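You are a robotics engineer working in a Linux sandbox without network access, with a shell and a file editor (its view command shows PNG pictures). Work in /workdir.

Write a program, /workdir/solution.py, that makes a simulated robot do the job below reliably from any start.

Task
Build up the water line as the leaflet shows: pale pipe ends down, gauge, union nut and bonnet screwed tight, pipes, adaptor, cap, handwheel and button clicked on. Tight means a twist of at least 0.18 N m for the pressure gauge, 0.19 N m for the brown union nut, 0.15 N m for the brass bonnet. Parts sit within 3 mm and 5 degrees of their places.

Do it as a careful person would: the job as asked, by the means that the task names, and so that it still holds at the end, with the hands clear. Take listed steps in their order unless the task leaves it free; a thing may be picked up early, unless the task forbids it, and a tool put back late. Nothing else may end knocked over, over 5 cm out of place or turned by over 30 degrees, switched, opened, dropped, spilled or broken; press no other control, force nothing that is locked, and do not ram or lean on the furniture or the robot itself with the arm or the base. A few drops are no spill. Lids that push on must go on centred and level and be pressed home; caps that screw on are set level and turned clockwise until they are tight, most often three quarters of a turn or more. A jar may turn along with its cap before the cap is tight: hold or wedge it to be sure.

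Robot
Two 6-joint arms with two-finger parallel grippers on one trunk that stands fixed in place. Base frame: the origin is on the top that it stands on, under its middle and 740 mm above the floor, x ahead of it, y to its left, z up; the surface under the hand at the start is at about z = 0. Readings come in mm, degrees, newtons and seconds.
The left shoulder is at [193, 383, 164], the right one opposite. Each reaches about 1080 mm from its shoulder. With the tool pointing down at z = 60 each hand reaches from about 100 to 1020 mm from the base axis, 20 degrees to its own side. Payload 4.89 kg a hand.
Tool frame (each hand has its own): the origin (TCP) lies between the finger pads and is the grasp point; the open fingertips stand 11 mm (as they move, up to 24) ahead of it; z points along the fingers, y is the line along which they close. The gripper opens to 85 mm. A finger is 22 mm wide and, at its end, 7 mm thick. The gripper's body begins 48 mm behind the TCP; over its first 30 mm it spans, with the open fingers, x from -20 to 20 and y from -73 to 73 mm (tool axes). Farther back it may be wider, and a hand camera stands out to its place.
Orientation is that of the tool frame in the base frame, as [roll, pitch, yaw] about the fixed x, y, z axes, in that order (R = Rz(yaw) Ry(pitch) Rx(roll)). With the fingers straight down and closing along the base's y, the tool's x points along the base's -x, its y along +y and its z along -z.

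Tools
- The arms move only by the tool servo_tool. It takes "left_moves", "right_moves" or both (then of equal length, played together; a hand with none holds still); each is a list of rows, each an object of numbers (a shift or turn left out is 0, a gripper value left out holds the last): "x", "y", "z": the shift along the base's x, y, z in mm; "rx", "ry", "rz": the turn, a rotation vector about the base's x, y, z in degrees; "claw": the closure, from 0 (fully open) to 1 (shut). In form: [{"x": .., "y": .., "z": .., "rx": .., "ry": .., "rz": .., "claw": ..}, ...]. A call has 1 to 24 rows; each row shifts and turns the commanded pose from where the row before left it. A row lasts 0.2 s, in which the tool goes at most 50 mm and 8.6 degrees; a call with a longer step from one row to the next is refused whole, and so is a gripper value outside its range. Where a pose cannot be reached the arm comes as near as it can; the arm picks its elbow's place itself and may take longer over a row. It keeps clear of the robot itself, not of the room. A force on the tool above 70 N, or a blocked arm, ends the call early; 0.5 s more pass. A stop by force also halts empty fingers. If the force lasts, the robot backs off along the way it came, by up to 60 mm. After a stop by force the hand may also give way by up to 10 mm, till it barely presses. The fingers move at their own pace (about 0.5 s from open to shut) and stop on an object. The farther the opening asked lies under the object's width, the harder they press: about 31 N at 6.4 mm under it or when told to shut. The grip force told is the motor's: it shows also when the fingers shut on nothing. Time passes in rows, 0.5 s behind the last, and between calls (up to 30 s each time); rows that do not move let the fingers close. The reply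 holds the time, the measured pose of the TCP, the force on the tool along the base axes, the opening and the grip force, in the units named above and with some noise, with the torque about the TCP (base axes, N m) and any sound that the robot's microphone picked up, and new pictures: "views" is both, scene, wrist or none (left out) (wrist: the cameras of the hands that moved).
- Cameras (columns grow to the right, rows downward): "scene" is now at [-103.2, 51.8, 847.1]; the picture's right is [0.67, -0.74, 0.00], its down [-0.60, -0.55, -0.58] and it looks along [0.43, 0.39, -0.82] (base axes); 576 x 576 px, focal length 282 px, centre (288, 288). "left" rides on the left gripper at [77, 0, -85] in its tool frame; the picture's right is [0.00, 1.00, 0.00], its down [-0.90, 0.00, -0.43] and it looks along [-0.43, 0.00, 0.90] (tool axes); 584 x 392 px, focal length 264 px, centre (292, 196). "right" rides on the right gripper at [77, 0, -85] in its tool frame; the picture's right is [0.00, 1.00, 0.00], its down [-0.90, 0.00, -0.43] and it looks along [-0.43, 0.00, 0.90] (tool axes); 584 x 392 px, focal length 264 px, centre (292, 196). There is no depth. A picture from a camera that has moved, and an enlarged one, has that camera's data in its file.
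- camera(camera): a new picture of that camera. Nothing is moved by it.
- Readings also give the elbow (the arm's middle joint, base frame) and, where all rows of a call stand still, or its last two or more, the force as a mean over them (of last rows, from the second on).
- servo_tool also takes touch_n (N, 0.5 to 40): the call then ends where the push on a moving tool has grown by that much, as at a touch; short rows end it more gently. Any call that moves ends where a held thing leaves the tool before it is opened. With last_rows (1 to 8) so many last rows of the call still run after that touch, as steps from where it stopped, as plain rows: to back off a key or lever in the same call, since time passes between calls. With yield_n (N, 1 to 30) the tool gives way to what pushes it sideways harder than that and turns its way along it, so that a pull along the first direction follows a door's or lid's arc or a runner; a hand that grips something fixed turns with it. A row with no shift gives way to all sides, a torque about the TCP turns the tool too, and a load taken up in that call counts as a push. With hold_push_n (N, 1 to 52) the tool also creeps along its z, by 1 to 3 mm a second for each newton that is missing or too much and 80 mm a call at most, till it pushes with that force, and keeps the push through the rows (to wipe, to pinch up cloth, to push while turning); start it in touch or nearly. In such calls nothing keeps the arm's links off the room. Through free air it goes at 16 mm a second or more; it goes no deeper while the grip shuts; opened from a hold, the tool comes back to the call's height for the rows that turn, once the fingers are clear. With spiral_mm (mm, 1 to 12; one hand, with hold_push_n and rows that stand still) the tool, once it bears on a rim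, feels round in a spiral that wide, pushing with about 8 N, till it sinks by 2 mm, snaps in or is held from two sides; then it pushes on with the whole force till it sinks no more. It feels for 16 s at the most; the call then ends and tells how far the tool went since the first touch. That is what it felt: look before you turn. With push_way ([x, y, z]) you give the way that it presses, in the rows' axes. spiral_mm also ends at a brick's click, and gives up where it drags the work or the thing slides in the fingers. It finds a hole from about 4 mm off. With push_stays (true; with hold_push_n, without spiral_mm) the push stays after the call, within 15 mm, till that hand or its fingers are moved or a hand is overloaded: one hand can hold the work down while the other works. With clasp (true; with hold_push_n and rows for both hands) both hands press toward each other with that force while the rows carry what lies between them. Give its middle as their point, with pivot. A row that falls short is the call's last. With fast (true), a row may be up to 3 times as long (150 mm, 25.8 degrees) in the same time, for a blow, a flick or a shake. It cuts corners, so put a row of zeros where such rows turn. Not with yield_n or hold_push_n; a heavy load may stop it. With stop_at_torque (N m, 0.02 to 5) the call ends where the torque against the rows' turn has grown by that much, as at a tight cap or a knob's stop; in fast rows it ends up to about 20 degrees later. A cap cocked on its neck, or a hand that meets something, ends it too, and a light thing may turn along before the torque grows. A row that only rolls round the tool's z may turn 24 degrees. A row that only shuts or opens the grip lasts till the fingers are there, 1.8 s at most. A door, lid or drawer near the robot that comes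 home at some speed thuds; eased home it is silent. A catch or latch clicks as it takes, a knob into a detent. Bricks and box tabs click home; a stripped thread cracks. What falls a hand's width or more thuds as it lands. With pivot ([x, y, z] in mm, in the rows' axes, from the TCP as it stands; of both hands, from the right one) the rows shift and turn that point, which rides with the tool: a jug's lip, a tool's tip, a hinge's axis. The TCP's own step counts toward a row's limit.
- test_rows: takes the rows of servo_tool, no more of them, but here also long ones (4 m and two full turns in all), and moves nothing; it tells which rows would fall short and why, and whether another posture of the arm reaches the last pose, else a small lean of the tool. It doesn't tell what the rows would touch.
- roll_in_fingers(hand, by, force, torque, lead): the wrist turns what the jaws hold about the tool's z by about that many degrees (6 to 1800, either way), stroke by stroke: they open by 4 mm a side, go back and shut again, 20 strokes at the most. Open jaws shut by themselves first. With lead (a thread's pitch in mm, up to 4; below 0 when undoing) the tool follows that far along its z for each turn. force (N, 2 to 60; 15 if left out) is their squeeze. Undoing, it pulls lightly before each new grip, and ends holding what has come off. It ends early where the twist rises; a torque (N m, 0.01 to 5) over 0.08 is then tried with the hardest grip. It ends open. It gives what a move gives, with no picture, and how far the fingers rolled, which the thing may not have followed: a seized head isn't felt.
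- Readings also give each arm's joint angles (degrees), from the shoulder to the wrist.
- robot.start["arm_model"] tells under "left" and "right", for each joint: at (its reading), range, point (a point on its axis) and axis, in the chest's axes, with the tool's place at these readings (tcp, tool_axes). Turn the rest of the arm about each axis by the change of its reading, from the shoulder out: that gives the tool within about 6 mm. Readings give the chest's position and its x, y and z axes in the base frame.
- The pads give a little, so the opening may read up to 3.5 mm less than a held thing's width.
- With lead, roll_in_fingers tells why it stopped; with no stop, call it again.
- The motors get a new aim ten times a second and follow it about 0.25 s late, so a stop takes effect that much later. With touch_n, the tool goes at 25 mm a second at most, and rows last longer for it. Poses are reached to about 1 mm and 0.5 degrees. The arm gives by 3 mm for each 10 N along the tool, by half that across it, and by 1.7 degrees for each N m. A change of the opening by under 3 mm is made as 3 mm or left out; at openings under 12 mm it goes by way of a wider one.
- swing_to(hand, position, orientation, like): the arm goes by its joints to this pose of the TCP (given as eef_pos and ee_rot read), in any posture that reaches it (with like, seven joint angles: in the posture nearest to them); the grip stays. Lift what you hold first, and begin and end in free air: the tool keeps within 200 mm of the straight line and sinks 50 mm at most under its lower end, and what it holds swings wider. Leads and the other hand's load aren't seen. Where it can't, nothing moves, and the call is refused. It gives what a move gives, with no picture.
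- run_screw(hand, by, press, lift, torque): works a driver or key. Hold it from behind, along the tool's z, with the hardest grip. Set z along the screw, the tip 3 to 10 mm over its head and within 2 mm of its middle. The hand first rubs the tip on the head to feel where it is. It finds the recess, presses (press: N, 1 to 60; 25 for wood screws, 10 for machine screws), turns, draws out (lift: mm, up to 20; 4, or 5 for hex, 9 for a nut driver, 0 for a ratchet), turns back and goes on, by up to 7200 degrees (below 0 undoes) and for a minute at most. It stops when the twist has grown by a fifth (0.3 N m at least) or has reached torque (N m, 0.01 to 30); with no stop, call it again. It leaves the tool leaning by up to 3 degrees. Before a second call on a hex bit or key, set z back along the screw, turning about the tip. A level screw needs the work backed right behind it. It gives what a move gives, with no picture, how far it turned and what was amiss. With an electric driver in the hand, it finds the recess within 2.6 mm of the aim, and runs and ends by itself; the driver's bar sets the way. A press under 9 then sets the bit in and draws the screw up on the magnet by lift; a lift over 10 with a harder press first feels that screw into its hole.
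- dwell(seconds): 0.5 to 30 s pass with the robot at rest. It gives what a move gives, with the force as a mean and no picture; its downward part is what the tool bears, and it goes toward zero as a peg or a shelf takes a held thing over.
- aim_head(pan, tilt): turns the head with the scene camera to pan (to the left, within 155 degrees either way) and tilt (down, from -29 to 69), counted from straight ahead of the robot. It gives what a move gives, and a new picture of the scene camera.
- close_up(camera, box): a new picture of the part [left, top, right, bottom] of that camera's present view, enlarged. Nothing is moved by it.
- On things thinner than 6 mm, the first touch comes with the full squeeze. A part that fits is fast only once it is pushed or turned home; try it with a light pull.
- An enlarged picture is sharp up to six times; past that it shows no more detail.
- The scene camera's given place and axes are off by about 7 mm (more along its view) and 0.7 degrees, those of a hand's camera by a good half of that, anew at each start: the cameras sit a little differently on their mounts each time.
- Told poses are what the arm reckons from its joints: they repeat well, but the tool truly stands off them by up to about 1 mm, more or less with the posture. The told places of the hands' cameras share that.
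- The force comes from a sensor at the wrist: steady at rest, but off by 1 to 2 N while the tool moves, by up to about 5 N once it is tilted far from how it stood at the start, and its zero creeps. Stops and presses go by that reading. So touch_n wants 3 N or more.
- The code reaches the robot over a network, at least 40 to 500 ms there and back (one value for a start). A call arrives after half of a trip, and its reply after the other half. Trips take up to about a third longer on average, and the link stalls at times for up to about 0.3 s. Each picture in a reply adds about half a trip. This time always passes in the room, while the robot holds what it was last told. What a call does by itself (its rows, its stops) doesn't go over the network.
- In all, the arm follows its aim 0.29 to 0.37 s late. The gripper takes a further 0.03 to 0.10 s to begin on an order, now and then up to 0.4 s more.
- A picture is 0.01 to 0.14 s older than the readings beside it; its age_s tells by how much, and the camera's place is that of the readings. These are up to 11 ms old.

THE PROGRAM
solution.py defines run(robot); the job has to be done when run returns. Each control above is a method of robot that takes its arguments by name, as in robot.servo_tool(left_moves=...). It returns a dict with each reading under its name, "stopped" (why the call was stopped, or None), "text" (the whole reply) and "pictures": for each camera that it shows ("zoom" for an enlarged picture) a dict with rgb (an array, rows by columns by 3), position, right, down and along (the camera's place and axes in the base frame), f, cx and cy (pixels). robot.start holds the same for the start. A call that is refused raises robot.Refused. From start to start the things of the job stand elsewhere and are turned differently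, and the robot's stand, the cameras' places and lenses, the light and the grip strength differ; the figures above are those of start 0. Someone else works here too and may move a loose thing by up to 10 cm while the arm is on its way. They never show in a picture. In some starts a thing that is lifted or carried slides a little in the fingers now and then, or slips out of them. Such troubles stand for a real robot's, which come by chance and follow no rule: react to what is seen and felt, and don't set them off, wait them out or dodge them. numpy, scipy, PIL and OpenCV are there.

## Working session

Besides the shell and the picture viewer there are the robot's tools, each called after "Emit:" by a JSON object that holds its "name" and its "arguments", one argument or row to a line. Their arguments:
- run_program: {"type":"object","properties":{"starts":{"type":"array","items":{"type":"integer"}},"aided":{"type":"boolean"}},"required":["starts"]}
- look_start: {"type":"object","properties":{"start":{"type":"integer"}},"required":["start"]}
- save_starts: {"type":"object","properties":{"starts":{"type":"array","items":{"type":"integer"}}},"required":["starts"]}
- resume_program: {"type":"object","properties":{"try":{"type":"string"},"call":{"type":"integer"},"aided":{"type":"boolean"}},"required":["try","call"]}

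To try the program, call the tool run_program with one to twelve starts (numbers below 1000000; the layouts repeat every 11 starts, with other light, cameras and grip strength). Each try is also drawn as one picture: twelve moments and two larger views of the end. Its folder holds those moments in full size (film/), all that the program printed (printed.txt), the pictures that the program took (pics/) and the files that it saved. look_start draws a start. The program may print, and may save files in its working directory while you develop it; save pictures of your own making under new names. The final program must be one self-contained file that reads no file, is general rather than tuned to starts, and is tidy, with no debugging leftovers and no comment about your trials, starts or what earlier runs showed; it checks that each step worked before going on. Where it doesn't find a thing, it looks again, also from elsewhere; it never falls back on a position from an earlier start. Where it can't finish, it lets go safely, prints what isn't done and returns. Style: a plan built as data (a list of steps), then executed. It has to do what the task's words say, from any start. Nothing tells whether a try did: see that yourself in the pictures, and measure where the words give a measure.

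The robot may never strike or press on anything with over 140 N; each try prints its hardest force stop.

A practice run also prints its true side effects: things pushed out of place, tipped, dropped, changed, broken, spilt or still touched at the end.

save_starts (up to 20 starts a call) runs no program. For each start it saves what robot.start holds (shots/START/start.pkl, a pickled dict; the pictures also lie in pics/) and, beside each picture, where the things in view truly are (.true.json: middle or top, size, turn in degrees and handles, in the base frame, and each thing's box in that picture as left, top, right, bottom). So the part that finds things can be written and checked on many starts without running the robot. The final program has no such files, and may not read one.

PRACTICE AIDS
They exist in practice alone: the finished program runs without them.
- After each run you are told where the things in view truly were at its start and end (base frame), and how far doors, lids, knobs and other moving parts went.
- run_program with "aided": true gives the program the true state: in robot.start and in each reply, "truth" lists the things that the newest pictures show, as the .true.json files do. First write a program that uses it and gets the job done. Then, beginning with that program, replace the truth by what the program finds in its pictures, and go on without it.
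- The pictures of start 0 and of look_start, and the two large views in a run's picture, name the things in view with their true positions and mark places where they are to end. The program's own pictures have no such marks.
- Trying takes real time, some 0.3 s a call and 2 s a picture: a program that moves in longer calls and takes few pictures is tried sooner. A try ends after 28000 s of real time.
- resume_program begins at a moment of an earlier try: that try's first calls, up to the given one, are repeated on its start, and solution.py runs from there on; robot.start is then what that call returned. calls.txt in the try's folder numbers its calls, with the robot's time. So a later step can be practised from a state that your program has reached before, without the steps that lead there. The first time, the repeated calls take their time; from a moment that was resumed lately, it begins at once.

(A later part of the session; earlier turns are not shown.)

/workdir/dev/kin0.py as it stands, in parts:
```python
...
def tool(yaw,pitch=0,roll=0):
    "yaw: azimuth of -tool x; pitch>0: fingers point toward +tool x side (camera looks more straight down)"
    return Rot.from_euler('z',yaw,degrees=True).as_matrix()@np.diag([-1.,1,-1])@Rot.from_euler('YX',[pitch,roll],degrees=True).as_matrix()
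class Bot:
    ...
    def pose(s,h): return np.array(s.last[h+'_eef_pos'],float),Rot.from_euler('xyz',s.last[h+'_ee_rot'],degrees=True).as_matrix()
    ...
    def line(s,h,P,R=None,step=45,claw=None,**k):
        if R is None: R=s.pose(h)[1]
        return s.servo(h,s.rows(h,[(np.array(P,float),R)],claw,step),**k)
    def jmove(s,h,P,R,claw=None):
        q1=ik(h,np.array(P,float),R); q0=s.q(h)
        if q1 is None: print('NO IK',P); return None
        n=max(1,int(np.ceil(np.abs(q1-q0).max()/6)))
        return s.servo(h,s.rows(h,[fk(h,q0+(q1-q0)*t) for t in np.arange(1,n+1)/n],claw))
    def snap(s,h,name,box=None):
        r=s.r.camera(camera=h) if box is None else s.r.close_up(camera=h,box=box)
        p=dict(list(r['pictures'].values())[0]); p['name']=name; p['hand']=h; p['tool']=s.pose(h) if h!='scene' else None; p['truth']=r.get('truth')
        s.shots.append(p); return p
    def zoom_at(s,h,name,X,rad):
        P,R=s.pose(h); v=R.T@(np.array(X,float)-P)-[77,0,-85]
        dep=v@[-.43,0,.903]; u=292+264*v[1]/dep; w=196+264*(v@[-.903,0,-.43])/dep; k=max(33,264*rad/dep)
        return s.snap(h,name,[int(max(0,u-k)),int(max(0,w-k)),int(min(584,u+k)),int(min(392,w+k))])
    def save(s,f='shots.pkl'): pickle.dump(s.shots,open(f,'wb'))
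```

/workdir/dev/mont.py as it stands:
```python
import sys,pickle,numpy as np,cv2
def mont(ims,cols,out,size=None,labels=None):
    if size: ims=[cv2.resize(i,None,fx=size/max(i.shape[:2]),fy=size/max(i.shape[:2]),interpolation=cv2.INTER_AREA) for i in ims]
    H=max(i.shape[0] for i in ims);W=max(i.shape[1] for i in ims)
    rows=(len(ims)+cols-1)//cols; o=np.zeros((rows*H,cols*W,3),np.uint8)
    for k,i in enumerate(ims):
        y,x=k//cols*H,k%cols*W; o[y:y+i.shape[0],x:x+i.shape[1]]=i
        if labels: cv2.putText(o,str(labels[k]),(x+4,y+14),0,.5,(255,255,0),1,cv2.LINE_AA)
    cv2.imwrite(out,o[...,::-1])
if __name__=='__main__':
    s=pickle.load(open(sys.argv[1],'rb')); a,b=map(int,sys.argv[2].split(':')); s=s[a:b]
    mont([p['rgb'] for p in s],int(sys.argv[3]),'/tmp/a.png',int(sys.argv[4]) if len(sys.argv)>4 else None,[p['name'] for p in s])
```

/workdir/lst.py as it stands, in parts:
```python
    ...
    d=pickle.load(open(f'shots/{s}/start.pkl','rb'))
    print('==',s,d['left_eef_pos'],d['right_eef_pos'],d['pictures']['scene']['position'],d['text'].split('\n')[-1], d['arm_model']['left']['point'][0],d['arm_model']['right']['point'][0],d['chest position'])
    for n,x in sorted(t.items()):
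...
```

Emit:
{"name": "run_program", "arguments": {
  "starts": [5],
  "aided": true
}}

```text
start 5: the program ran to its end; ended at 354 s after 219 calls; force stops 1, the hardest at 70 N; side effects: none; picture: runs/005_start5/film.png
truly, at the start (base frame, mm): orange strainer washer middle [475.0, 490.0, 8.0], turned 168.0 degrees; black union gasket middle [403.0, 503.0, 6.0], turned -70.0 degrees; brown union tail middle [344.0, 634.0, 18.0], turned -17.0 degrees; brass jumper middle [407.0, 274.0, 15.0], turned 95.0 degrees; chrome cover dome middle [219.0, 141.0, 12.0], turned -123.0 degrees; long brown pipe middle [298.0, 744.0, 13.0], turned 79.0 degrees; blue adaptor middle [465.0, 640.0, 17.0], turned 85.0 degrees; brass bonnet middle [518.0, 125.0, 13.0], turned 47.0 degrees; brown union nut middle [263.0, 529.0, 12.0], turned 106.0 degrees; pressure gauge middle [152.0, 650.0, 23.0], turned -35.0 degrees; short brown pipe middle [467.0, 354.0, 13.0], turned -153.0 degrees; red handwheel middle [271.0, 381.0, 11.0], turned -10.0 degrees; white test cap middle [232.0, 636.0, 13.0], turned -93.0 degrees; blue index button middle [293.0, 160.0, 7.0], turned -154.0 degrees; red cement tile middle [440.0, -5.0, 8.0], turned -85.0 degrees; blue cement tile middle [355.0, -5.0, 8.0], turned 94.0 degrees
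truly, at the end (base frame, mm): orange strainer washer middle [475.0, 490.0, 8.0], turned 168.0 degrees; black union gasket middle [403.0, 503.0, 6.0], turned -70.0 degrees; brown union tail middle [344.0, 634.0, 18.0], turned -17.0 degrees; brass jumper middle [407.0, 274.0, 15.0], turned 95.0 degrees; chrome cover dome middle [219.0, 141.0, 12.0], turned -123.0 degrees; long brown pipe middle [298.0, 744.0, 13.0], turned 79.0 degrees; blue adaptor middle [465.0, 640.0, 17.0], turned 85.0 degrees; brass bonnet middle [518.0, 125.0, 13.0], turned 47.0 degrees; brown union nut middle [263.0, 529.0, 12.0], turned 106.0 degrees; pressure gauge middle [152.0, 650.0, 23.0], turned -35.0 degrees; short brown pipe middle [467.0, 354.0, 13.0], turned -153.0 degrees; red handwheel middle [271.0, 381.0, 11.0], turned -10.0 degrees; white test cap middle [232.0, 636.0, 13.0], turned -93.0 degrees; blue index button middle [293.0, 160.0, 7.0], turned -154.0 degrees; green cross spacer middle [260.0, 15.0, 13.0], turned -66.0 degrees; green cross spacer middle [260.0, -45.0, 13.0], turned -78.0 degrees
noik [338. 425.  40.] -150 0
short [338. 425.  40.] 0 -20 [281.4 406.9 201.7] [296.30305156 425.         203.52212272]
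short [475, 490, 8] 0 -20 [370.1 489.8  73.1] [370.77256951 490.          57.44626847]
STOP stopped in row 3 (left hand): the force on the tool passed its limit at 70 N (the readings are from after the stop); the commanded pose is now the measured one
short [403, 503, 6] 80 -20 [384.8 400.3  82. ] [384.90109663 400.35601838  55.44626847]
```

```bash
cd /workdir; python3 dev/mont.py runs/005_start5/parts.pkl 0:12 4 392; cp /tmp/a.png /tmp/b.png;  python3 dev/mont.py runs/005_start5/parts.pkl 12:28 4 392
```

```text
(no output)
```

View /tmp/b.png

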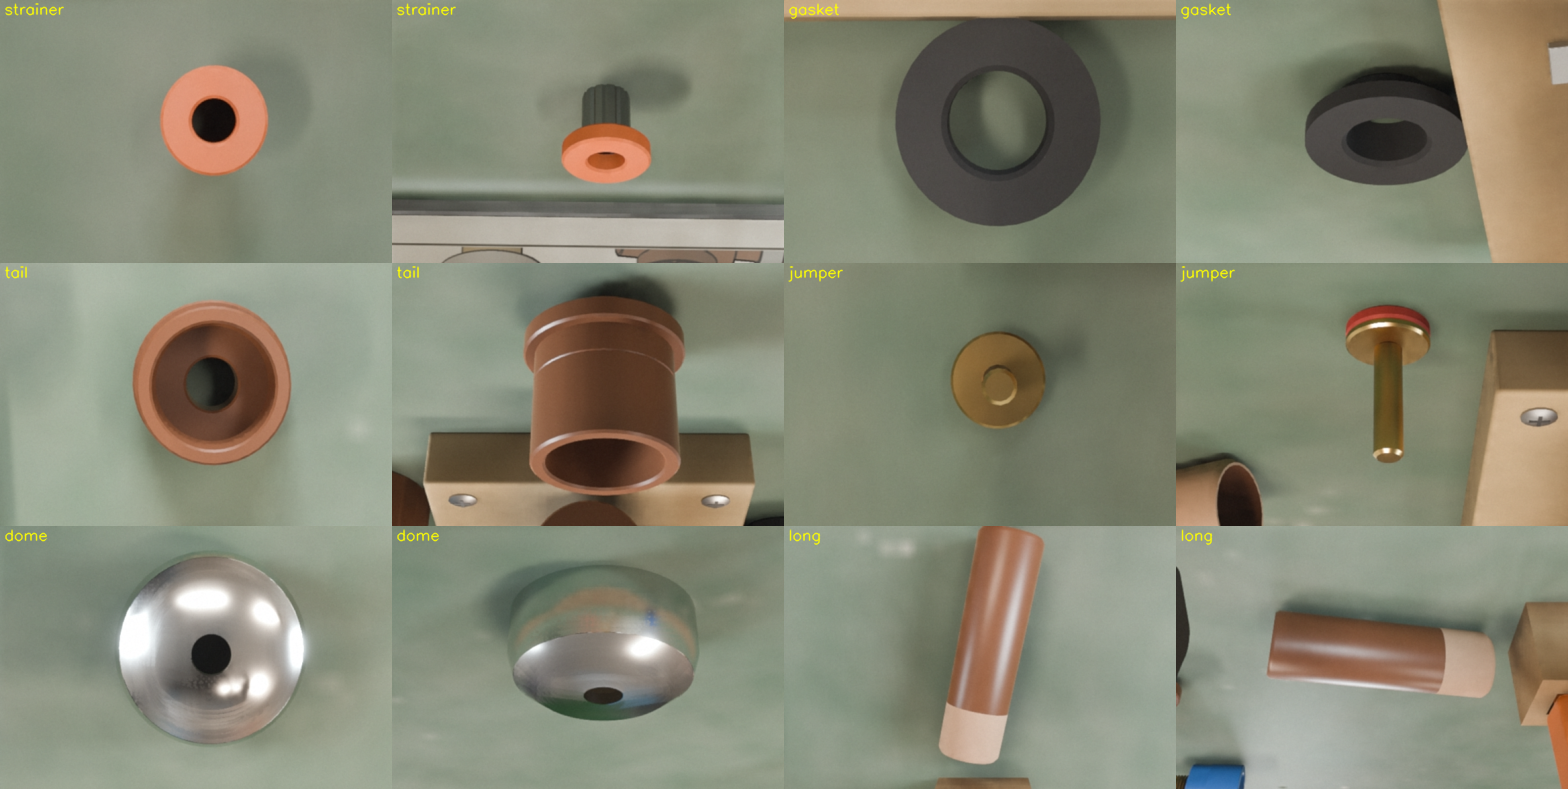

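View /tmp/a.png

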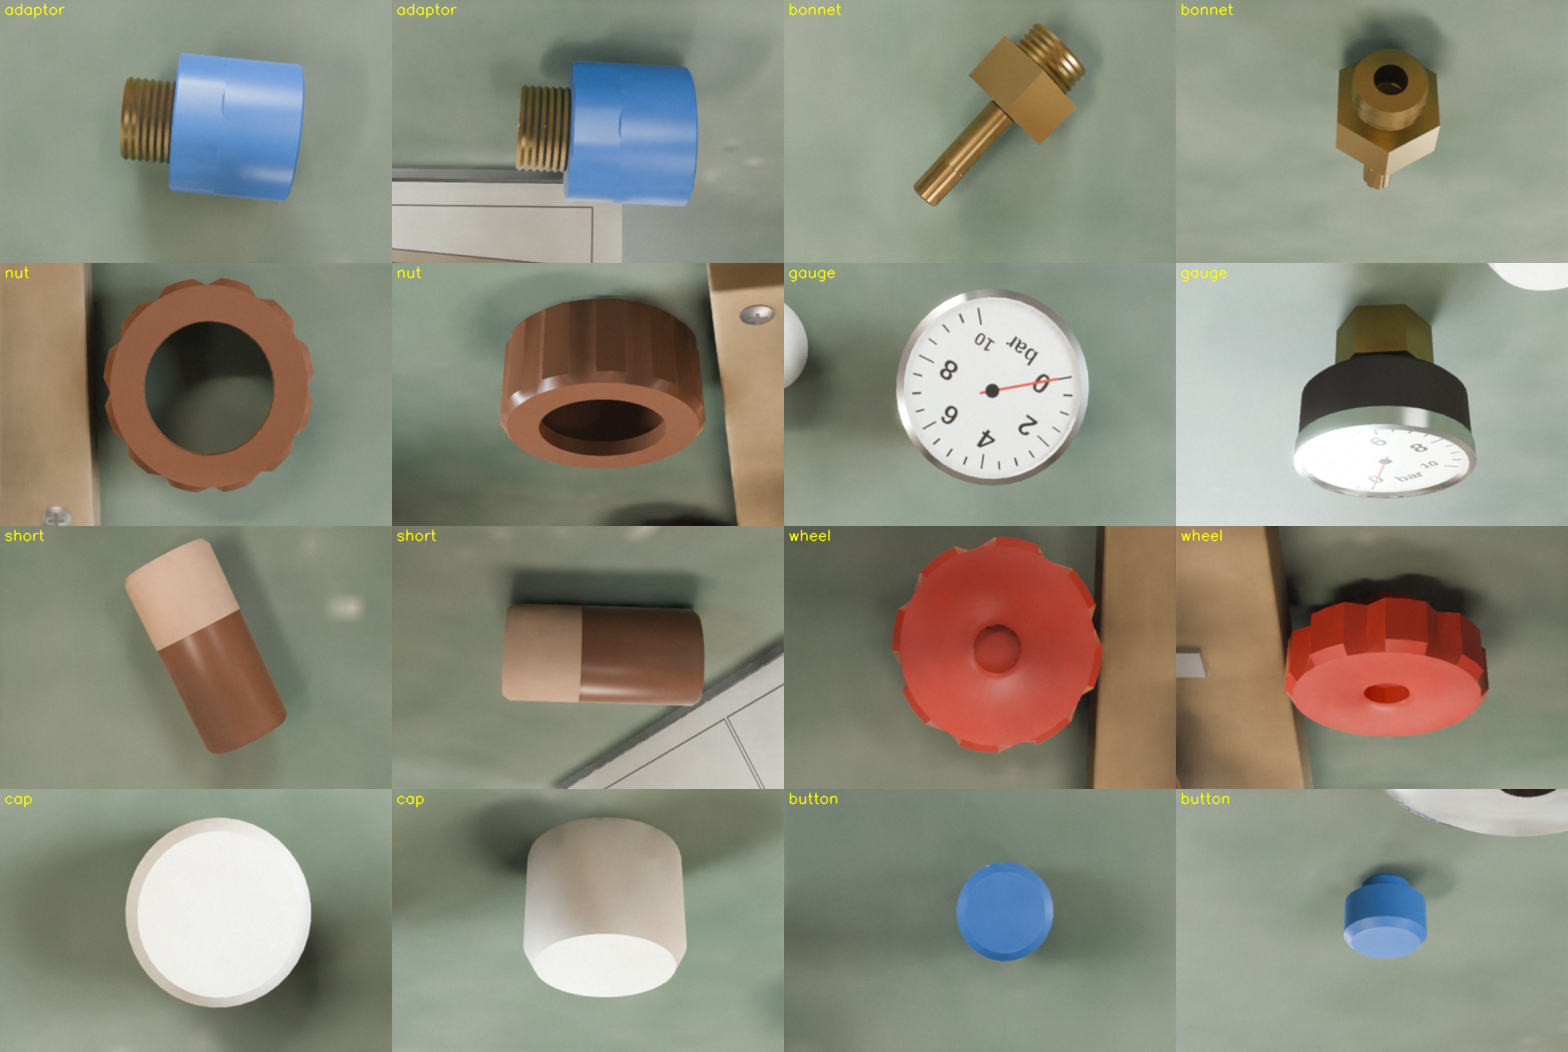

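```bash
cd /workdir; python3 - <<'E'
import pickle,sys
sys.path.insert(0,'dev')
from mont import mont
s=pickle.load(open('runs/005_start5/man.pkl','rb'))
print([(i,p['name'],p['rgb'].shape,round(p['f'])) for i,p in enumerate(s)])
k=[4,5,6,7,12,21,22,23,24,25,26,27]
k=[0,1,2,3,24,25,26,27,28,29,30,31]
mont([s[i]['rgb'] for i in k],4,'/tmp/a.png',470,[s[i]['name'] for i in k])
E
```

```text
[(0, 'man0,0', (392, 584, 3), 340), (1, 'port0 0,0', (392, 584, 3), 1069), (2, 'port1 0,0', (392, 584, 3), 1069), (3, 'port2 0,0', (392, 584, 3), 1069), (4, 'man0,30', (392, 584, 3), 340), (5, 'port0 0,30', (392, 584, 3), 1069), (6, 'port1 0,30', (392, 584, 3), 1069), (7, 'port2 0,30', (392, 584, 3), 1058), (8, 'man90,0', (392, 584, 3), 340), (9, 'port0 90,0', (392, 584, 3), 1309), (10, 'port1 90,0', (392, 584, 3), 1069), (11, 'port2 90,0', (392, 584, 3), 1264), (12, 'man-90,0', (392, 584, 3), 340), (13, 'port0 -90,0', (392, 584, 3), 1264), (14, 'port1 -90,0', (392, 584, 3), 1069), (15, 'port2 -90,0', (392, 584, 3), 1309), (16, 'man90,30', (392, 584, 3), 341), (17, 'port0 90,30', (392, 584, 3), 1296), (18, 'port1 90,30', (392, 584, 3), 1058), (19, 'port2 90,30', (392, 584, 3), 1036), (20, 'man-90,30', (392, 584, 3), 341), (21, 'port0 -90,30', (392, 584, 3), 1036), (22, 'port1 -90,30', (392, 584, 3), 1058), (23, 'port2 -90,30', (392, 584, 3), 1329), (24, 'man0,-20', (392, 584, 3), 334), (25, 'port0 0,-20', (392, 584, 3), 1219), (26, 'port1 0,-20', (392, 584, 3), 1152), (27, 'port2 0,-20', (392, 584, 3), 1069), (28, 'man90,-25', (392, 584, 3), 340), (29, 'port0 90,-25', (392, 584, 3), 1091), (30, 'port1 90,-25', (392, 584, 3), 1091), (31, 'port2 90,-25', (392, 584, 3), 1420), (32, 'man-90,-25', (392, 584, 3), 339), (33, 'port0 -90,-25', (392, 584, 3), 1420), (34, 'port1 -90,-25', (392, 584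, 3), 1080), (35, 'port2 -90,-25', (392, 584, 3), 1091)]
```

View /tmp/a.png

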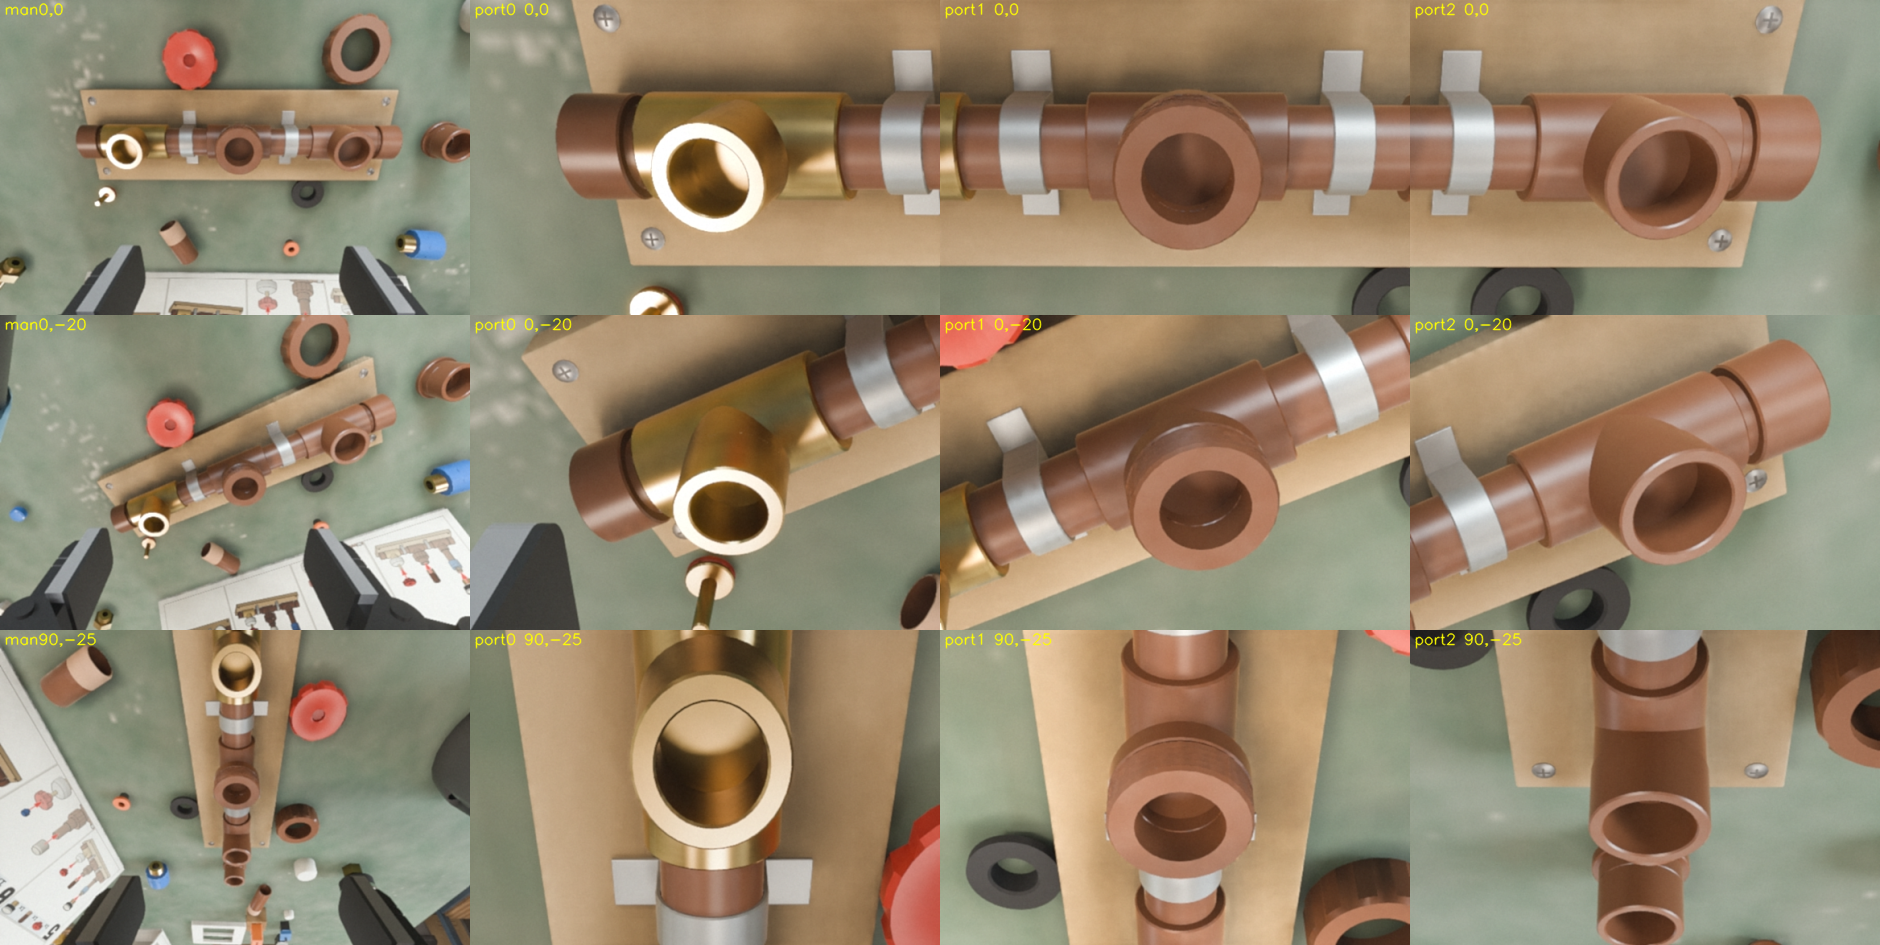

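```bash
cd /workdir; cat > dev/v0.py <<'E'
import numpy as np, cv2, pickle
from scipy.spatial.transform import Rotation as Rot
from scipy.optimize import least_squares
def rot(v): return Rot.from_rotvec(v,degrees=True).as_matrix()
class Shot:
    def __init__(s,p):
        s.p=p; s.rgb=p['rgb']; s.img=cv2.GaussianBlur(p['rgb'].astype(np.float32),(0,0),0.8)
        s.R0=Rot.from_matrix(np.column_stack([p['right'],p['down'],p['along']])).as_matrix(); s.C0=np.array(p['position'],float)
        s.f=p['f']; s.c=np.array([p['cx'],p['cy']])-0.5; s.set(np.zeros(6))
    def set(s,m): s.C=s.C0+s.R0@m[:3]; s.R=s.R0@rot(m[3:6]); s.k=1+(m[6]/1000 if len(m)>6 else 0)
    def proj(s,X):
        v=(X-s.C)@s.R; return s.c+s.f*s.k*v[...,:2]/v[...,2:]
    def scale(s,X): return s.f/((X-s.C)@s.R[:,2])
    def samp(s,uv): 
        uv=uv.astype(np.float32); return cv2.remap(s.img,uv[...,0],uv[...,1],cv2.INTER_LINEAR,borderMode=cv2.BORDER_REPLICATE)
    def inside(s,uv,m=2): return (uv[...,0]>m)&(uv[...,1]>m)&(uv[...,0]<s.rgb.shape[1]-m)&(uv[...,1]<s.rgb.shape[0]-m)
def circle(c,r,n=60):
    a=np.arange(n)*2*np.pi/n; e=np.c_[np.cos(a),np.sin(a),0*a]
    return c+r*e,np.c_[-e[:,1],e[:,0],0*a]
def normals(s,X,T):
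    uv=s.proj(X); t=s.proj(X+0.05*T)-uv; t/=np.linalg.norm(t,axis=1,keepdims=True); return uv,np.c_[t[:,1],-t[:,0]]
def profile(s,uv,n,L):
    k=np.arange(-L-1,L+2); t=np.c_[-n[:,1],n[:,0]]
    v=sum(s.samp(uv[:,None]+k[None,:,None]*n[:,None]+o*t[:,None]) for o in(-1.5,0,1.5))/3
    return np.linalg.norm(v[:,2:]-v[:,:-2],axis=2)/2
def shift(s,X,T,mm):
    uv,n=normals(s,X,T); L=int(mm*s.scale(X.mean(0)))+1
    g=profile(s,uv,n,int(L*1.5)+1); g=g/(g+6); k=np.arange(-L,L+1); D=np.stack(np.meshgrid(k,k),-1).reshape(-1,2)
    idx=np.rint(D@n.T).astype(int)+int(L*1.5)+1
    sc=g[np.arange(len(X))[None],idx].mean(1); return D[sc.argmax()],sc.max()
def edges(s,X,T,mm,d=0):
    uv,n=normals(s,X,T); uv=uv+d; L=max(2,int(mm*s.scale(X.mean(0)))+1)
    g=profile(s,uv,n,L+1); k=np.arange(-L,L+1)
    c=g[:,1:-1]; pk=(c>=g[:,:-2])&(c>=g[:,2:]); w=pk*c*np.exp(-(k/L)**2)
    j=w.argmax(1); i=np.arange(len(X)); a,b,c=g[i,j],g[i,j+1],g[i,j+2]
    off=k[j]+np.clip(0.5*(a-c)/np.minimum(a-2*b+c,-1e-6),-.5,.5)
    ok=(w.max(1)>1.5)&s.inside(uv)
    return uv+off[:,None]*n,n,ok*b/(b+4)
E
cat > dev/cal0.py <<'E'
import sys; sys.path.insert(0,'dev')
from v0 import *; from mont import mont
S=[Shot(p) for p in pickle.load(open('runs/005_start5/man.pkl','rb')) if p['name'].startswith('port')]
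def model(x,k):
    c=x[7+5*k:10+5*k]; a=circle(c,x[10+5*k]); b=circle(c,x[11+5*k]); return np.r_[a[0],b[0]],np.r_[a[1],b[1]]
x=np.r_[np.zeros(7),340,332,66,14.5,10.3,340,425,66,19.5,12.5,340,520,66,16.5,12.7]
for it in range(8):
    obs=[]
    for s in S:
        s.set(x[:7]); k=int(s.p['name'][4]); X,T=model(x,k)
        d,sc=shift(s,X,T,12 if it<3 else 2) if it<5 else (0,0)
        obs.append((s,k,*edges(s,X,T,1.5 if it<5 else .6,d)))
    def res(x):
        o=[]
        for s,k,uv,n,w in obs:
            s.set(x[:7]); X,T=model(x,k); o.append(((s.proj(X)-uv)*n).sum(1)*w/s.scale(X))
        return np.concatenate(o+[x[:7]*.01])
    r=least_squares(res,x,loss='cauchy',f_scale=1 if it<4 else .2); x=r.x
    print(np.round(x,2),np.median(np.abs(r.fun)))
ims=[]
for s in S:
    s.set(x[:7]); k=int(s.p['name'][4]); X,T=model(x,k); uv,n,w=edges(s,X,T,.6)
    e=((s.proj(X)-uv)*n).sum(1)/s.scale(X); d=np.linalg.lstsq(n*w[:,None],e*w,rcond=None)[0]; print(s.p['name'],np.round(d,2),end='; ')
    im=s.rgb.copy()
    for u in s.proj(X): cv2.circle(im,tuple(np.rint(u*16).astype(int)),16,(0,255,0),-1,cv2.LINE_AA,4)
    ims.append(im)
mont(ims[15:27],4,'/tmp/a.png',470); np.save('dev/mount5.npy',x)
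E
python3 dev/cal0.py
```

```text
[-2.5000e+00  2.4900e+00  2.6600e+00  2.1000e-01 -3.0000e-01  1.4000e-01
 -6.0000e-01  3.3967e+02  3.2931e+02  7.0130e+01  1.4580e+01  1.0540e+01
  3.4007e+02  4.2398e+02  7.0420e+01  1.9140e+01  1.2210e+01  3.4042e+02
  5.1858e+02  7.0090e+01  1.6240e+01  1.2780e+01] 0.12577328320857173
[-2.4600e+00  2.4500e+00  2.5000e+00  2.0000e-01 -3.1000e-01  1.3000e-01
  1.6000e-01  3.3972e+02  3.2926e+02  7.0040e+01  1.4630e+01  1.0580e+01
  3.4009e+02  4.2398e+02  7.0420e+01  1.9170e+01  1.2210e+01  3.4040e+02
  5.1858e+02  7.0080e+01  1.6260e+01  1.2790e+01] 0.1232174671951023
[-2.4500e+00  2.4500e+00  2.5700e+00  2.0000e-01 -3.1000e-01  1.3000e-01
 -1.3000e-01  3.3972e+02  3.2927e+02  7.0050e+01  1.4640e+01  1.0570e+01
  3.4009e+02  4.2398e+02  7.0420e+01  1.9170e+01  1.2210e+01  3.4040e+02
  5.1857e+02  7.0080e+01  1.6260e+01  1.2790e+01] 0.12246300544767334
[-2.4500e+00  2.4500e+00  2.5400e+00  2.0000e-01 -3.1000e-01  1.3000e-01
  3.0000e-02  3.3972e+02  3.2927e+02  7.0040e+01  1.4640e+01  1.0580e+01
  3.4008e+02  4.2398e+02  7.0420e+01  1.9170e+01  1.2210e+01  3.4040e+02
  5.1857e+02  7.0080e+01  1.6270e+01  1.2790e+01] 0.12314591658783411
[-2.5700e+00  2.5200e+00  1.8400e+00  2.0000e-01 -2.7000e-01  4.0000e-02
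  2.0500e+00  3.3988e+02  3.2916e+02  7.0150e+01  1.4610e+01  1.0640e+01
  3.4012e+02  4.2400e+02  7.0480e+01  1.9140e+01  1.2230e+01  3.4029e+02
  5.1867e+02  7.0090e+01  1.6310e+01  1.2800e+01] 0.10652888431901716
[-2.5500e+00  2.5500e+00  1.7900e+00  2.0000e-01 -2.7000e-01  0.0000e+00
  1.8400e+00  3.3994e+02  3.2912e+02  7.0190e+01  1.4610e+01  1.0660e+01
  3.4012e+02  4.2400e+02  7.0490e+01  1.9110e+01  1.2230e+01  3.4024e+02
  5.1868e+02  7.0130e+01  1.6320e+01  1.2810e+01] 0.09194385486174893
[-2.5500e+00  2.5400e+00  1.9300e+00  2.0000e-01 -2.7000e-01  0.0000e+00
  1.1900e+00  3.3994e+02  3.2912e+02  7.0200e+01  1.4610e+01  1.0660e+01
  3.4012e+02  4.2400e+02  7.0490e+01  1.9110e+01  1.2230e+01  3.4024e+02
  5.1868e+02  7.0140e+01  1.6320e+01  1.2810e+01] 0.09110753030333447
[-2.5600e+00  2.5500e+00  2.0000e+00  2.0000e-01 -2.7000e-01  0.0000e+00
  8.4000e-01  3.3993e+02  3.2912e+02  7.0210e+01  1.4610e+01  1.0670e+01
  3.4012e+02  4.2400e+02  7.0490e+01  1.9110e+01  1.2240e+01  3.4025e+02
  5.1868e+02  7.0150e+01  1.6320e+01  1.2810e+01] 0.09147835023802478
port0 0,0 [-0.03  0.04]; port1 0,0 [-0.04 -0.12]; port2 0,0 [-0.06 -0.07]; port0 0,30 [-0.04 -0.04]; port1 0,30 [-0.08  0.19]; port2 0,30 [0.05 0.14]; port0 90,0 [-0.   -0.01]; port1 90,0 [-0.17  0.05]; port2 90,0 [-0.1  -0.04]; port0 -90,0 [-0.08  0.09]; port1 -90,0 [-0.1   0.04]; port2 -90,0 [-0.04  0.2 ]; port0 90,30 [0.15 0.05]; port1 90,30 [0.19 0.02]; port2 90,30 [ 0.15 -0.11]; port0 -90,30 [ 0.23 -0.01]; port1 -90,30 [ 0.41 -0.2 ]; port2 -90,30 [ 0.3  -0.29]; port0 0,-20 [0.08 0.05]; port1 0,-20 [ 0.06 -0.06]; port2 0,-20 [-0.03 -0.14]; port0 90,-25 [-0.05 -0.06]; port1 90,-25 [-0.07 -0.  ]; port2 90,-25 [ 0.02 -0.06]; port0 -90,-25 [-0.11  0.1 ]; port1 -90,-25 [-0.19  0.03]; port2 -90,-25 [-0.04  0.1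 ]; 
```

```bash
cd /workdir; cat > dev/e3.py <<'E'
CAM=np.array([77,0,-85.])
def grip(b,h,w):
    b.last=b.r.servo_tool(**{h+'_moves':[dict(claw=float(np.clip(1-w/85,0,1)))]}); return b.last[h+'_width']
def run(robot):
    b=Bot(robot); h='left'
    X0=np.array([380,120,230.])
    Rr=tool(90,-64.6); Pr=X0-Rr@(CAM+235*np.array([-.429,0,.903]))
    b.jmove('right',Pr,Rr)
    for w in (85,70,55,40,25,12,0):
        grip(b,h,w); b.jmove(h,X0+[0,0,20],tool(90,0)); b.last=robot.dwell(seconds=.5); p=b.zoom_at('right',f'w{w}',X0+[0,0,20],55); p['left']=b.pose(h); p['w']=b.last['left_width']; print(w,p['w'],b.last['left_grasp_force'])
        p=b.snap(h,f'own{w}'); p['w']=b.last['left_width']
    b.jmove(h,X0+[0,0,20],tool(0,0)); b.last=robot.dwell(seconds=.5); b.snap('right','side'); 
    b.save('grip.pkl'); b.shots=[]
    # name: xy, yaw, width, tip z
    T={'strainer':([475,490],0,19,11),'gasket':([403,503],0,36,6),'tail':([344,634],90,33,25),'jumper':([407,274],0,6,18),'dome':([219,141],-90,52,8),'adaptor':([465,640],85,34,3),'bonnet':([520.5,124],137,27,3),'nut':([263,529],0,54,12),'gauge':([152,650],90,53,36),'short':([467,354],27,25,3),'wheel':([271,381],0,47,14),'cap':([232,636],90,33,14),'button':([293,160],0,17,7)}
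    for n,(xy,yaw,w,tip) in T.items():
        if n=='bonnet': yaw=-43
        ext=11+57*np.sqrt(1-((w/2-4.5)/57)**2)-42.5
        P=np.r_[xy,tip+ext]; R=tool(yaw)
        grip(b,h,w+14); b.jmove(h,np.r_[xy,230],R); b.line(h,P+[0,0,25],R); b.line(h,P,R,touch_n=10)
        print(n,grip(b,h,0),b.last['left_grasp_force'],b.pose(h)[0],b.last['left_ft_force'])
        b.line(h,np.r_[xy,230],R)
        b.zoom_at(h,n+' own',b.pose(h)[0]+[0,0,-20],40)
        b.jmove(h,X0+[0,0,ext+tip/2],tool(90 if n not in('adaptor','bonnet','short') else 0,0) if 0 else tool(0,0)) if 0 else None
        b.jmove(h,X0+[0,0,ext+tip/2],tool(-90 if 0 else 90,0)); b.last=robot.dwell(seconds=.5)
        p=b.zoom_at('right',n+' side',X0,36); p['left']=b.pose(h)
        R2=tool(90,55); b.jmove(h,X0-R2[:,2]*(ext+tip/2),R2); b.last=robot.dwell(seconds=.5)
        p=b.zoom_at('right',n+' under',X0,36); p['left']=b.pose(h)
        b.jmove(h,np.r_[xy,230],R); b.line(h,P+[0,0,25],R); b.line(h,P,R,touch_n=10); grip(b,h,w+14); b.line(h,np.r_[xy,230],R)
    b.save('parts.pkl')
E
cat dev/kin0.py dev/e3.py > solution.py
```

```text
(no output)
```

Emit:
{"name": "run_program", "arguments": {
  "starts": [5],
  "aided": true
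}}

```text
start 5: the program ran to its end; ended at 491 s after 280 calls; force stops 0; side effects: none; picture: runs/006_start5/film.png
truly, at the start (base frame, mm): orange strainer washer middle [475.0, 490.0, 8.0], turned 168.0 degrees; black union gasket middle [403.0, 503.0, 6.0], turned -70.0 degrees; brown union tail middle [344.0, 634.0, 18.0], turned -17.0 degrees; brass jumper middle [407.0, 274.0, 15.0], turned 95.0 degrees; chrome cover dome middle [219.0, 141.0, 12.0], turned -123.0 degrees; long brown pipe middle [298.0, 744.0, 13.0], turned 79.0 degrees; blue adaptor middle [465.0, 640.0, 17.0], turned 85.0 degrees; brass bonnet middle [518.0, 125.0, 13.0], turned 47.0 degrees; brown union nut middle [263.0, 529.0, 12.0], turned 106.0 degrees; pressure gauge middle [152.0, 650.0, 23.0], turned -35.0 degrees; short brown pipe middle [467.0, 354.0, 13.0], turned -153.0 degrees; red handwheel middle [271.0, 381.0, 11.0], turned -10.0 degrees; white test cap middle [232.0, 636.0, 13.0], turned -93.0 degrees; blue index button middle [293.0, 160.0, 7.0], turned -154.0 degrees; red cement tile middle [440.0, -5.0, 8.0], turned -85.0 degrees; blue cement tile middle [355.0, -5.0, 8.0], turned 94.0 degrees
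truly, at the end (base frame, mm): orange strainer washer middle [475.0, 491.0, 8.0], turned 168.0 degrees; black union gasket middle [405.0, 501.0, 6.0], turned -63.0 degrees; brown union tail middle [343.0, 634.0, 18.0], turned -16.0 degrees; brass jumper middle [407.0, 274.0, 15.0], turned 96.0 degrees; chrome cover dome middle [219.0, 140.0, 12.0], turned -123.0 degrees; long brown pipe middle [298.0, 744.0, 13.0], turned 79.0 degrees; blue adaptor middle [481.0, 695.0, 17.0], turned 154.0 degrees; brass bonnet middle [517.0, 125.0, 13.0], turned 47.0 degrees; brown union nut middle [263.0, 529.0, 12.0], turned 106.0 degrees; pressure gauge middle [152.0, 651.0, 23.0], turned -35.0 degrees; short brown pipe middle [470.0, 351.0, 13.0], turned -63.0 degrees; red handwheel middle [271.0, 381.0, 11.0], turned -10.0 degrees; white test cap middle [232.0, 636.0, 13.0], turned -94.0 degrees; blue index button middle [308.0, 61.0, 9.0], turned -132.0 degrees; blue cement tile middle [355.0, -5.0, 8.0], turned 94.0 degrees; red cement tile middle [440.0, -5.0, 8.0], turned -85.0 degrees
85 85.2 0.0
70 70.5 0.1
55 55.2 0.0
40 40.5 0.0
25 25.2 0.0
12 12.3 0.0
0 0.0 30.1
strainer 18.3 40.3 [475.4 490.4  36.9] [-0.3, -0.3, 1.1]
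STOP stopped in row 1 (left hand): the force on the tool changed by as much as was asked; the commanded pose now lies on the row's line, as far along as the tool got
gasket 17.7 40.7 [402.9 503.5  29.7] [-0.5, 0.1, 0.7]
tail 31.2 40.6 [343.9 633.8  49.5] [-0.2, -0.3, 0.6]
jumper 6.0 38.8 [407.1 274.3  43.9] [-0.4, -0.3, 0.6]
dome 51.9 40.8 [219.2 141.3  28.5] [-0.4, 0.1, 1.1]
adaptor 0.0 25.3 [465.2 640.1  26.3] [-0.4, -0.1, 0.6]
bonnet 30.9 41.1 [521.  123.9  27.9] [-0.6, 0.2, 1.0]
nut 0.0 33.4 [263.1 529.4  49.9] [-0.6, -0.3, 0.5]
gauge 52.5 40.1 [151.6 649.7  57.2] [-0.4, 0.0, 0.8]
short 24.9 40.8 [466.9 354.2  27.8] [-0.2, 0.6, 0.7]
wheel 0.0 32.5 [271.3 381.2  79.1] [-0.3, 0.5, 0.4]
cap 32.4 40.4 [232.2 636.5  38. ] [-0.3, 0.1, 0.6]
button 16.8 41.5 [293.2 159.7  32. ] [-0.2, 0.4, 0.5]
STOP stopped in row 1 (left hand): the held thing left the tool; the commanded pose is now the measured one
```

```bash
cd /workdir; python3 - <<'E'
import pickle,sys
sys.path.insert(0,'dev')
from mont import mont
s=pickle.load(open('runs/006_start5/parts.pkl','rb'))
s=[p for p in s if p['name'].split()[0] not in('nut','wheel','adaptor')]
mont([p['rgb'][::-1,::-1] for p in s],6,'/tmp/a.png',320,[p['name'] for p in s])
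s=pickle.load(open('runs/006_start5/grip.pkl','rb'))
s=[s[i] for i in (0,4,8,12,5,14)]
mont([p['rgb'][::-1,::-1] for p in s],3,'/tmp/b.png',480,[p['name'] for p in s])
E
```

```text
(no output)
```

View /tmp/a.png

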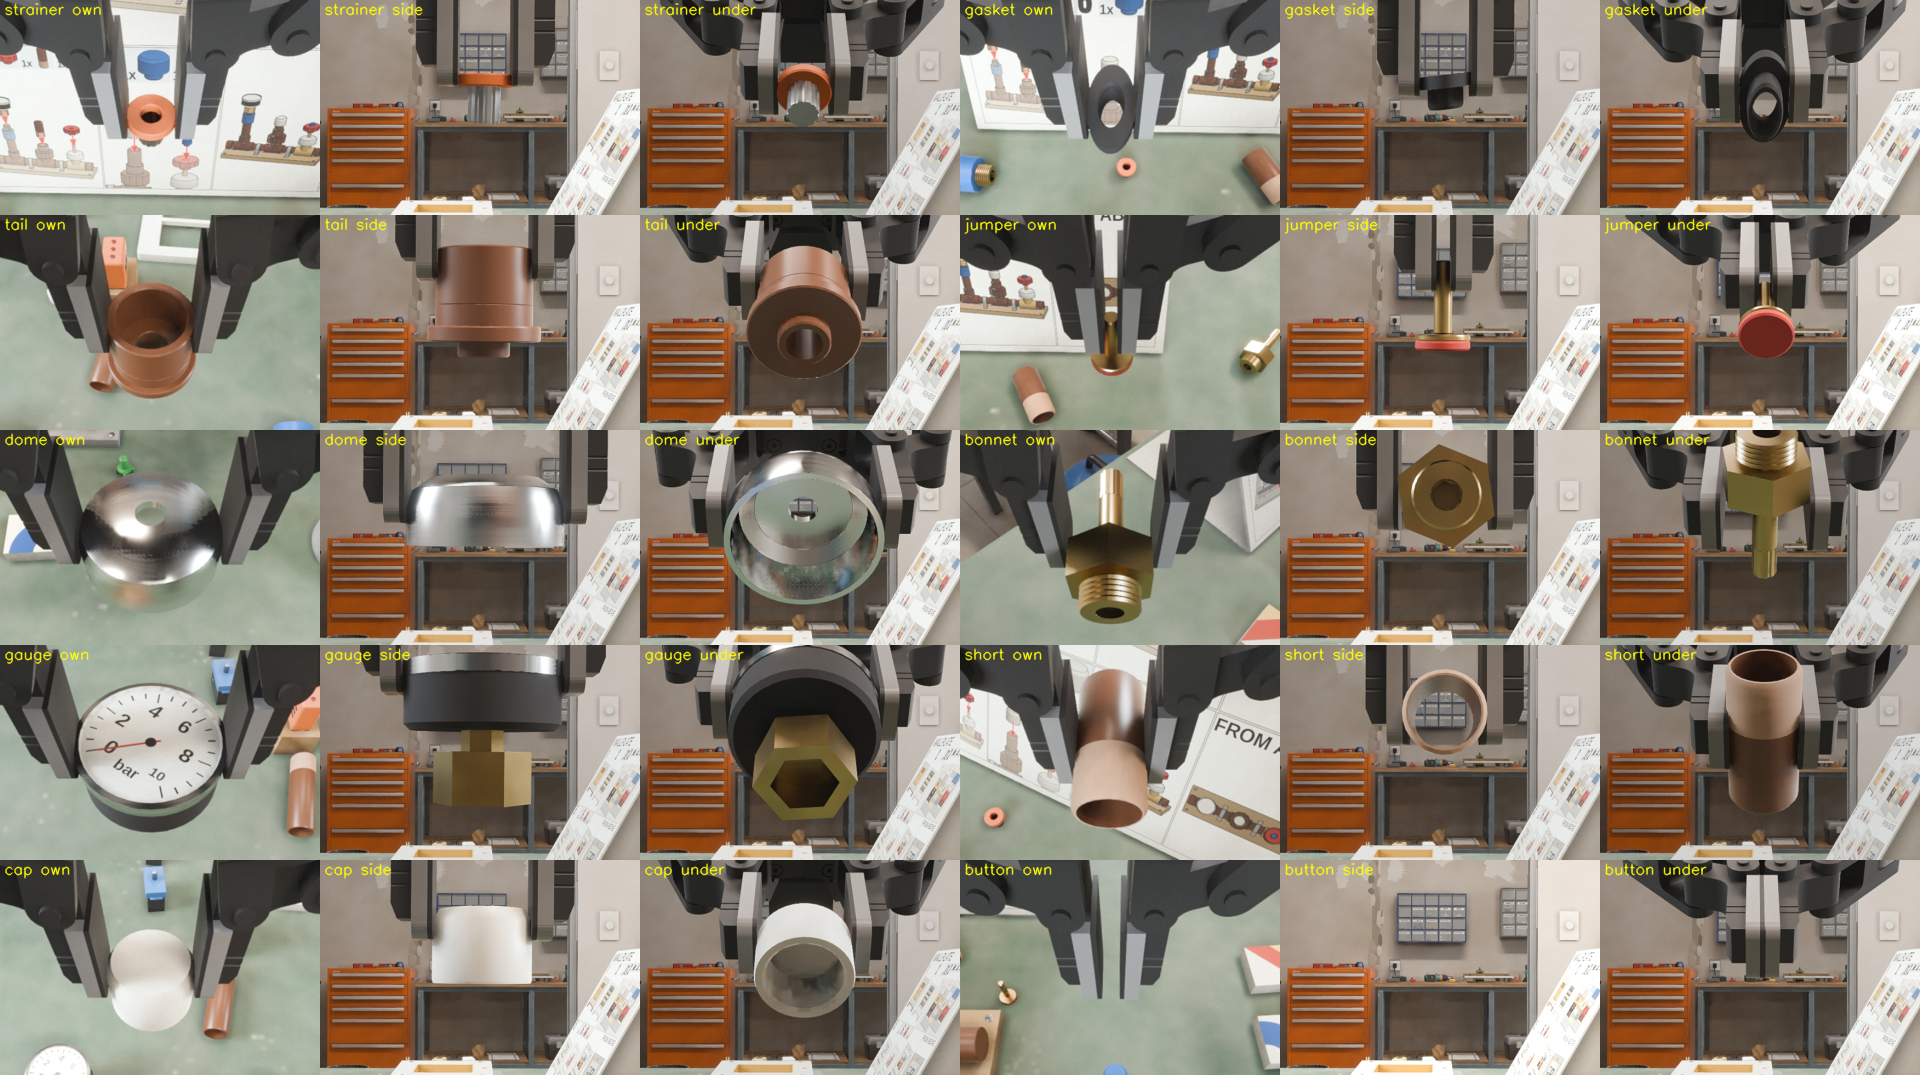

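View /tmp/b.png

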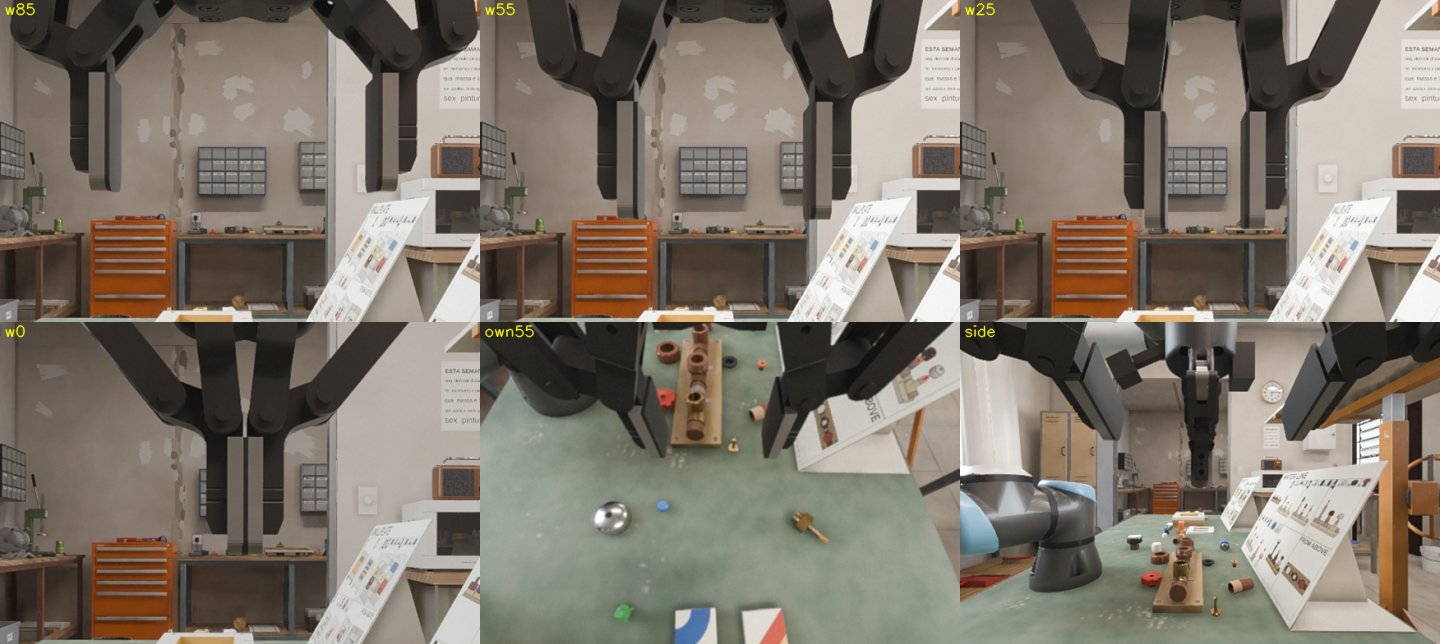

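```bash
cd /workdir; cat > dev/grid.py <<'E'
import sys; sys.path.insert(0,'dev')
from v0 import *; from mont import mont
def rect(s,X0,ex,ey,W,H,k=8):
    u,v=np.meshgrid((np.arange(W*k)+.5)/k-W/2,H/2-(np.arange(H*k)+.5)/k)
    im=s.samp(s.proj(X0+u[...,None]*ex+v[...,None]*ey)).astype(np.uint8).copy()
    o=im.copy()
    for a in range(-(W//10)*5,W//2+1,5):
        cv2.line(o,(int((a+W/2)*k),0),(int((a+W/2)*k),H*k),(0,255,255),1); cv2.putText(im,str(a),(int((a+W/2)*k)+1,H*k-3),0,.35,(0,0,255))
    for a in range(-(H//10)*5,H//2+1,5):
        cv2.line(o,(0,int((H/2-a)*k)),(W*k,int((H/2-a)*k)),(0,255,255),1); cv2.putText(im,str(a),(1,int((H/2-a)*k)-1),0,.35,(0,0,255))
    return (0.7*im+0.3*o).astype(np.uint8)
if __name__=='__main__':
    S={p['name']:p for p in pickle.load(open('runs/006_start5/parts.pkl','rb'))}
    ims=[];L=[]
    for n in 'strainer gasket tail jumper dome gauge cap bonnet'.split():
        p=S[n+' side']; s=Shot(p); ims.append(rect(s,np.array([379.,120,230]),np.array([1.,0,0]),np.array([0,0,1.]),60,56)); L.append(n)
    mont(ims,4,'/tmp/a.png',None,L)
    S=pickle.load(open('runs/005_start5/parts.pkl','rb')); m=np.load('dev/mount5.npy')[:6]
    ims=[];L=[]
    for i,X,a in [(12,[465,640,17],85),(14,[518,125,13.5],47+90),(10,[298,744,12.5],79),(20,[467,354,12.5],27)]:
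        s=Shot(S[i]); s.set(m); a=np.radians(a); ims.append(rect(s,np.array(X,float),np.array([np.cos(a),np.sin(a),0]),np.array([-np.sin(a),np.cos(a),0]),90,40)); L.append(S[i]['name'])
    mont(ims,2,'/tmp/b.png',None,L)
E
python3 dev/grid.py
```

```text
(no output)
```

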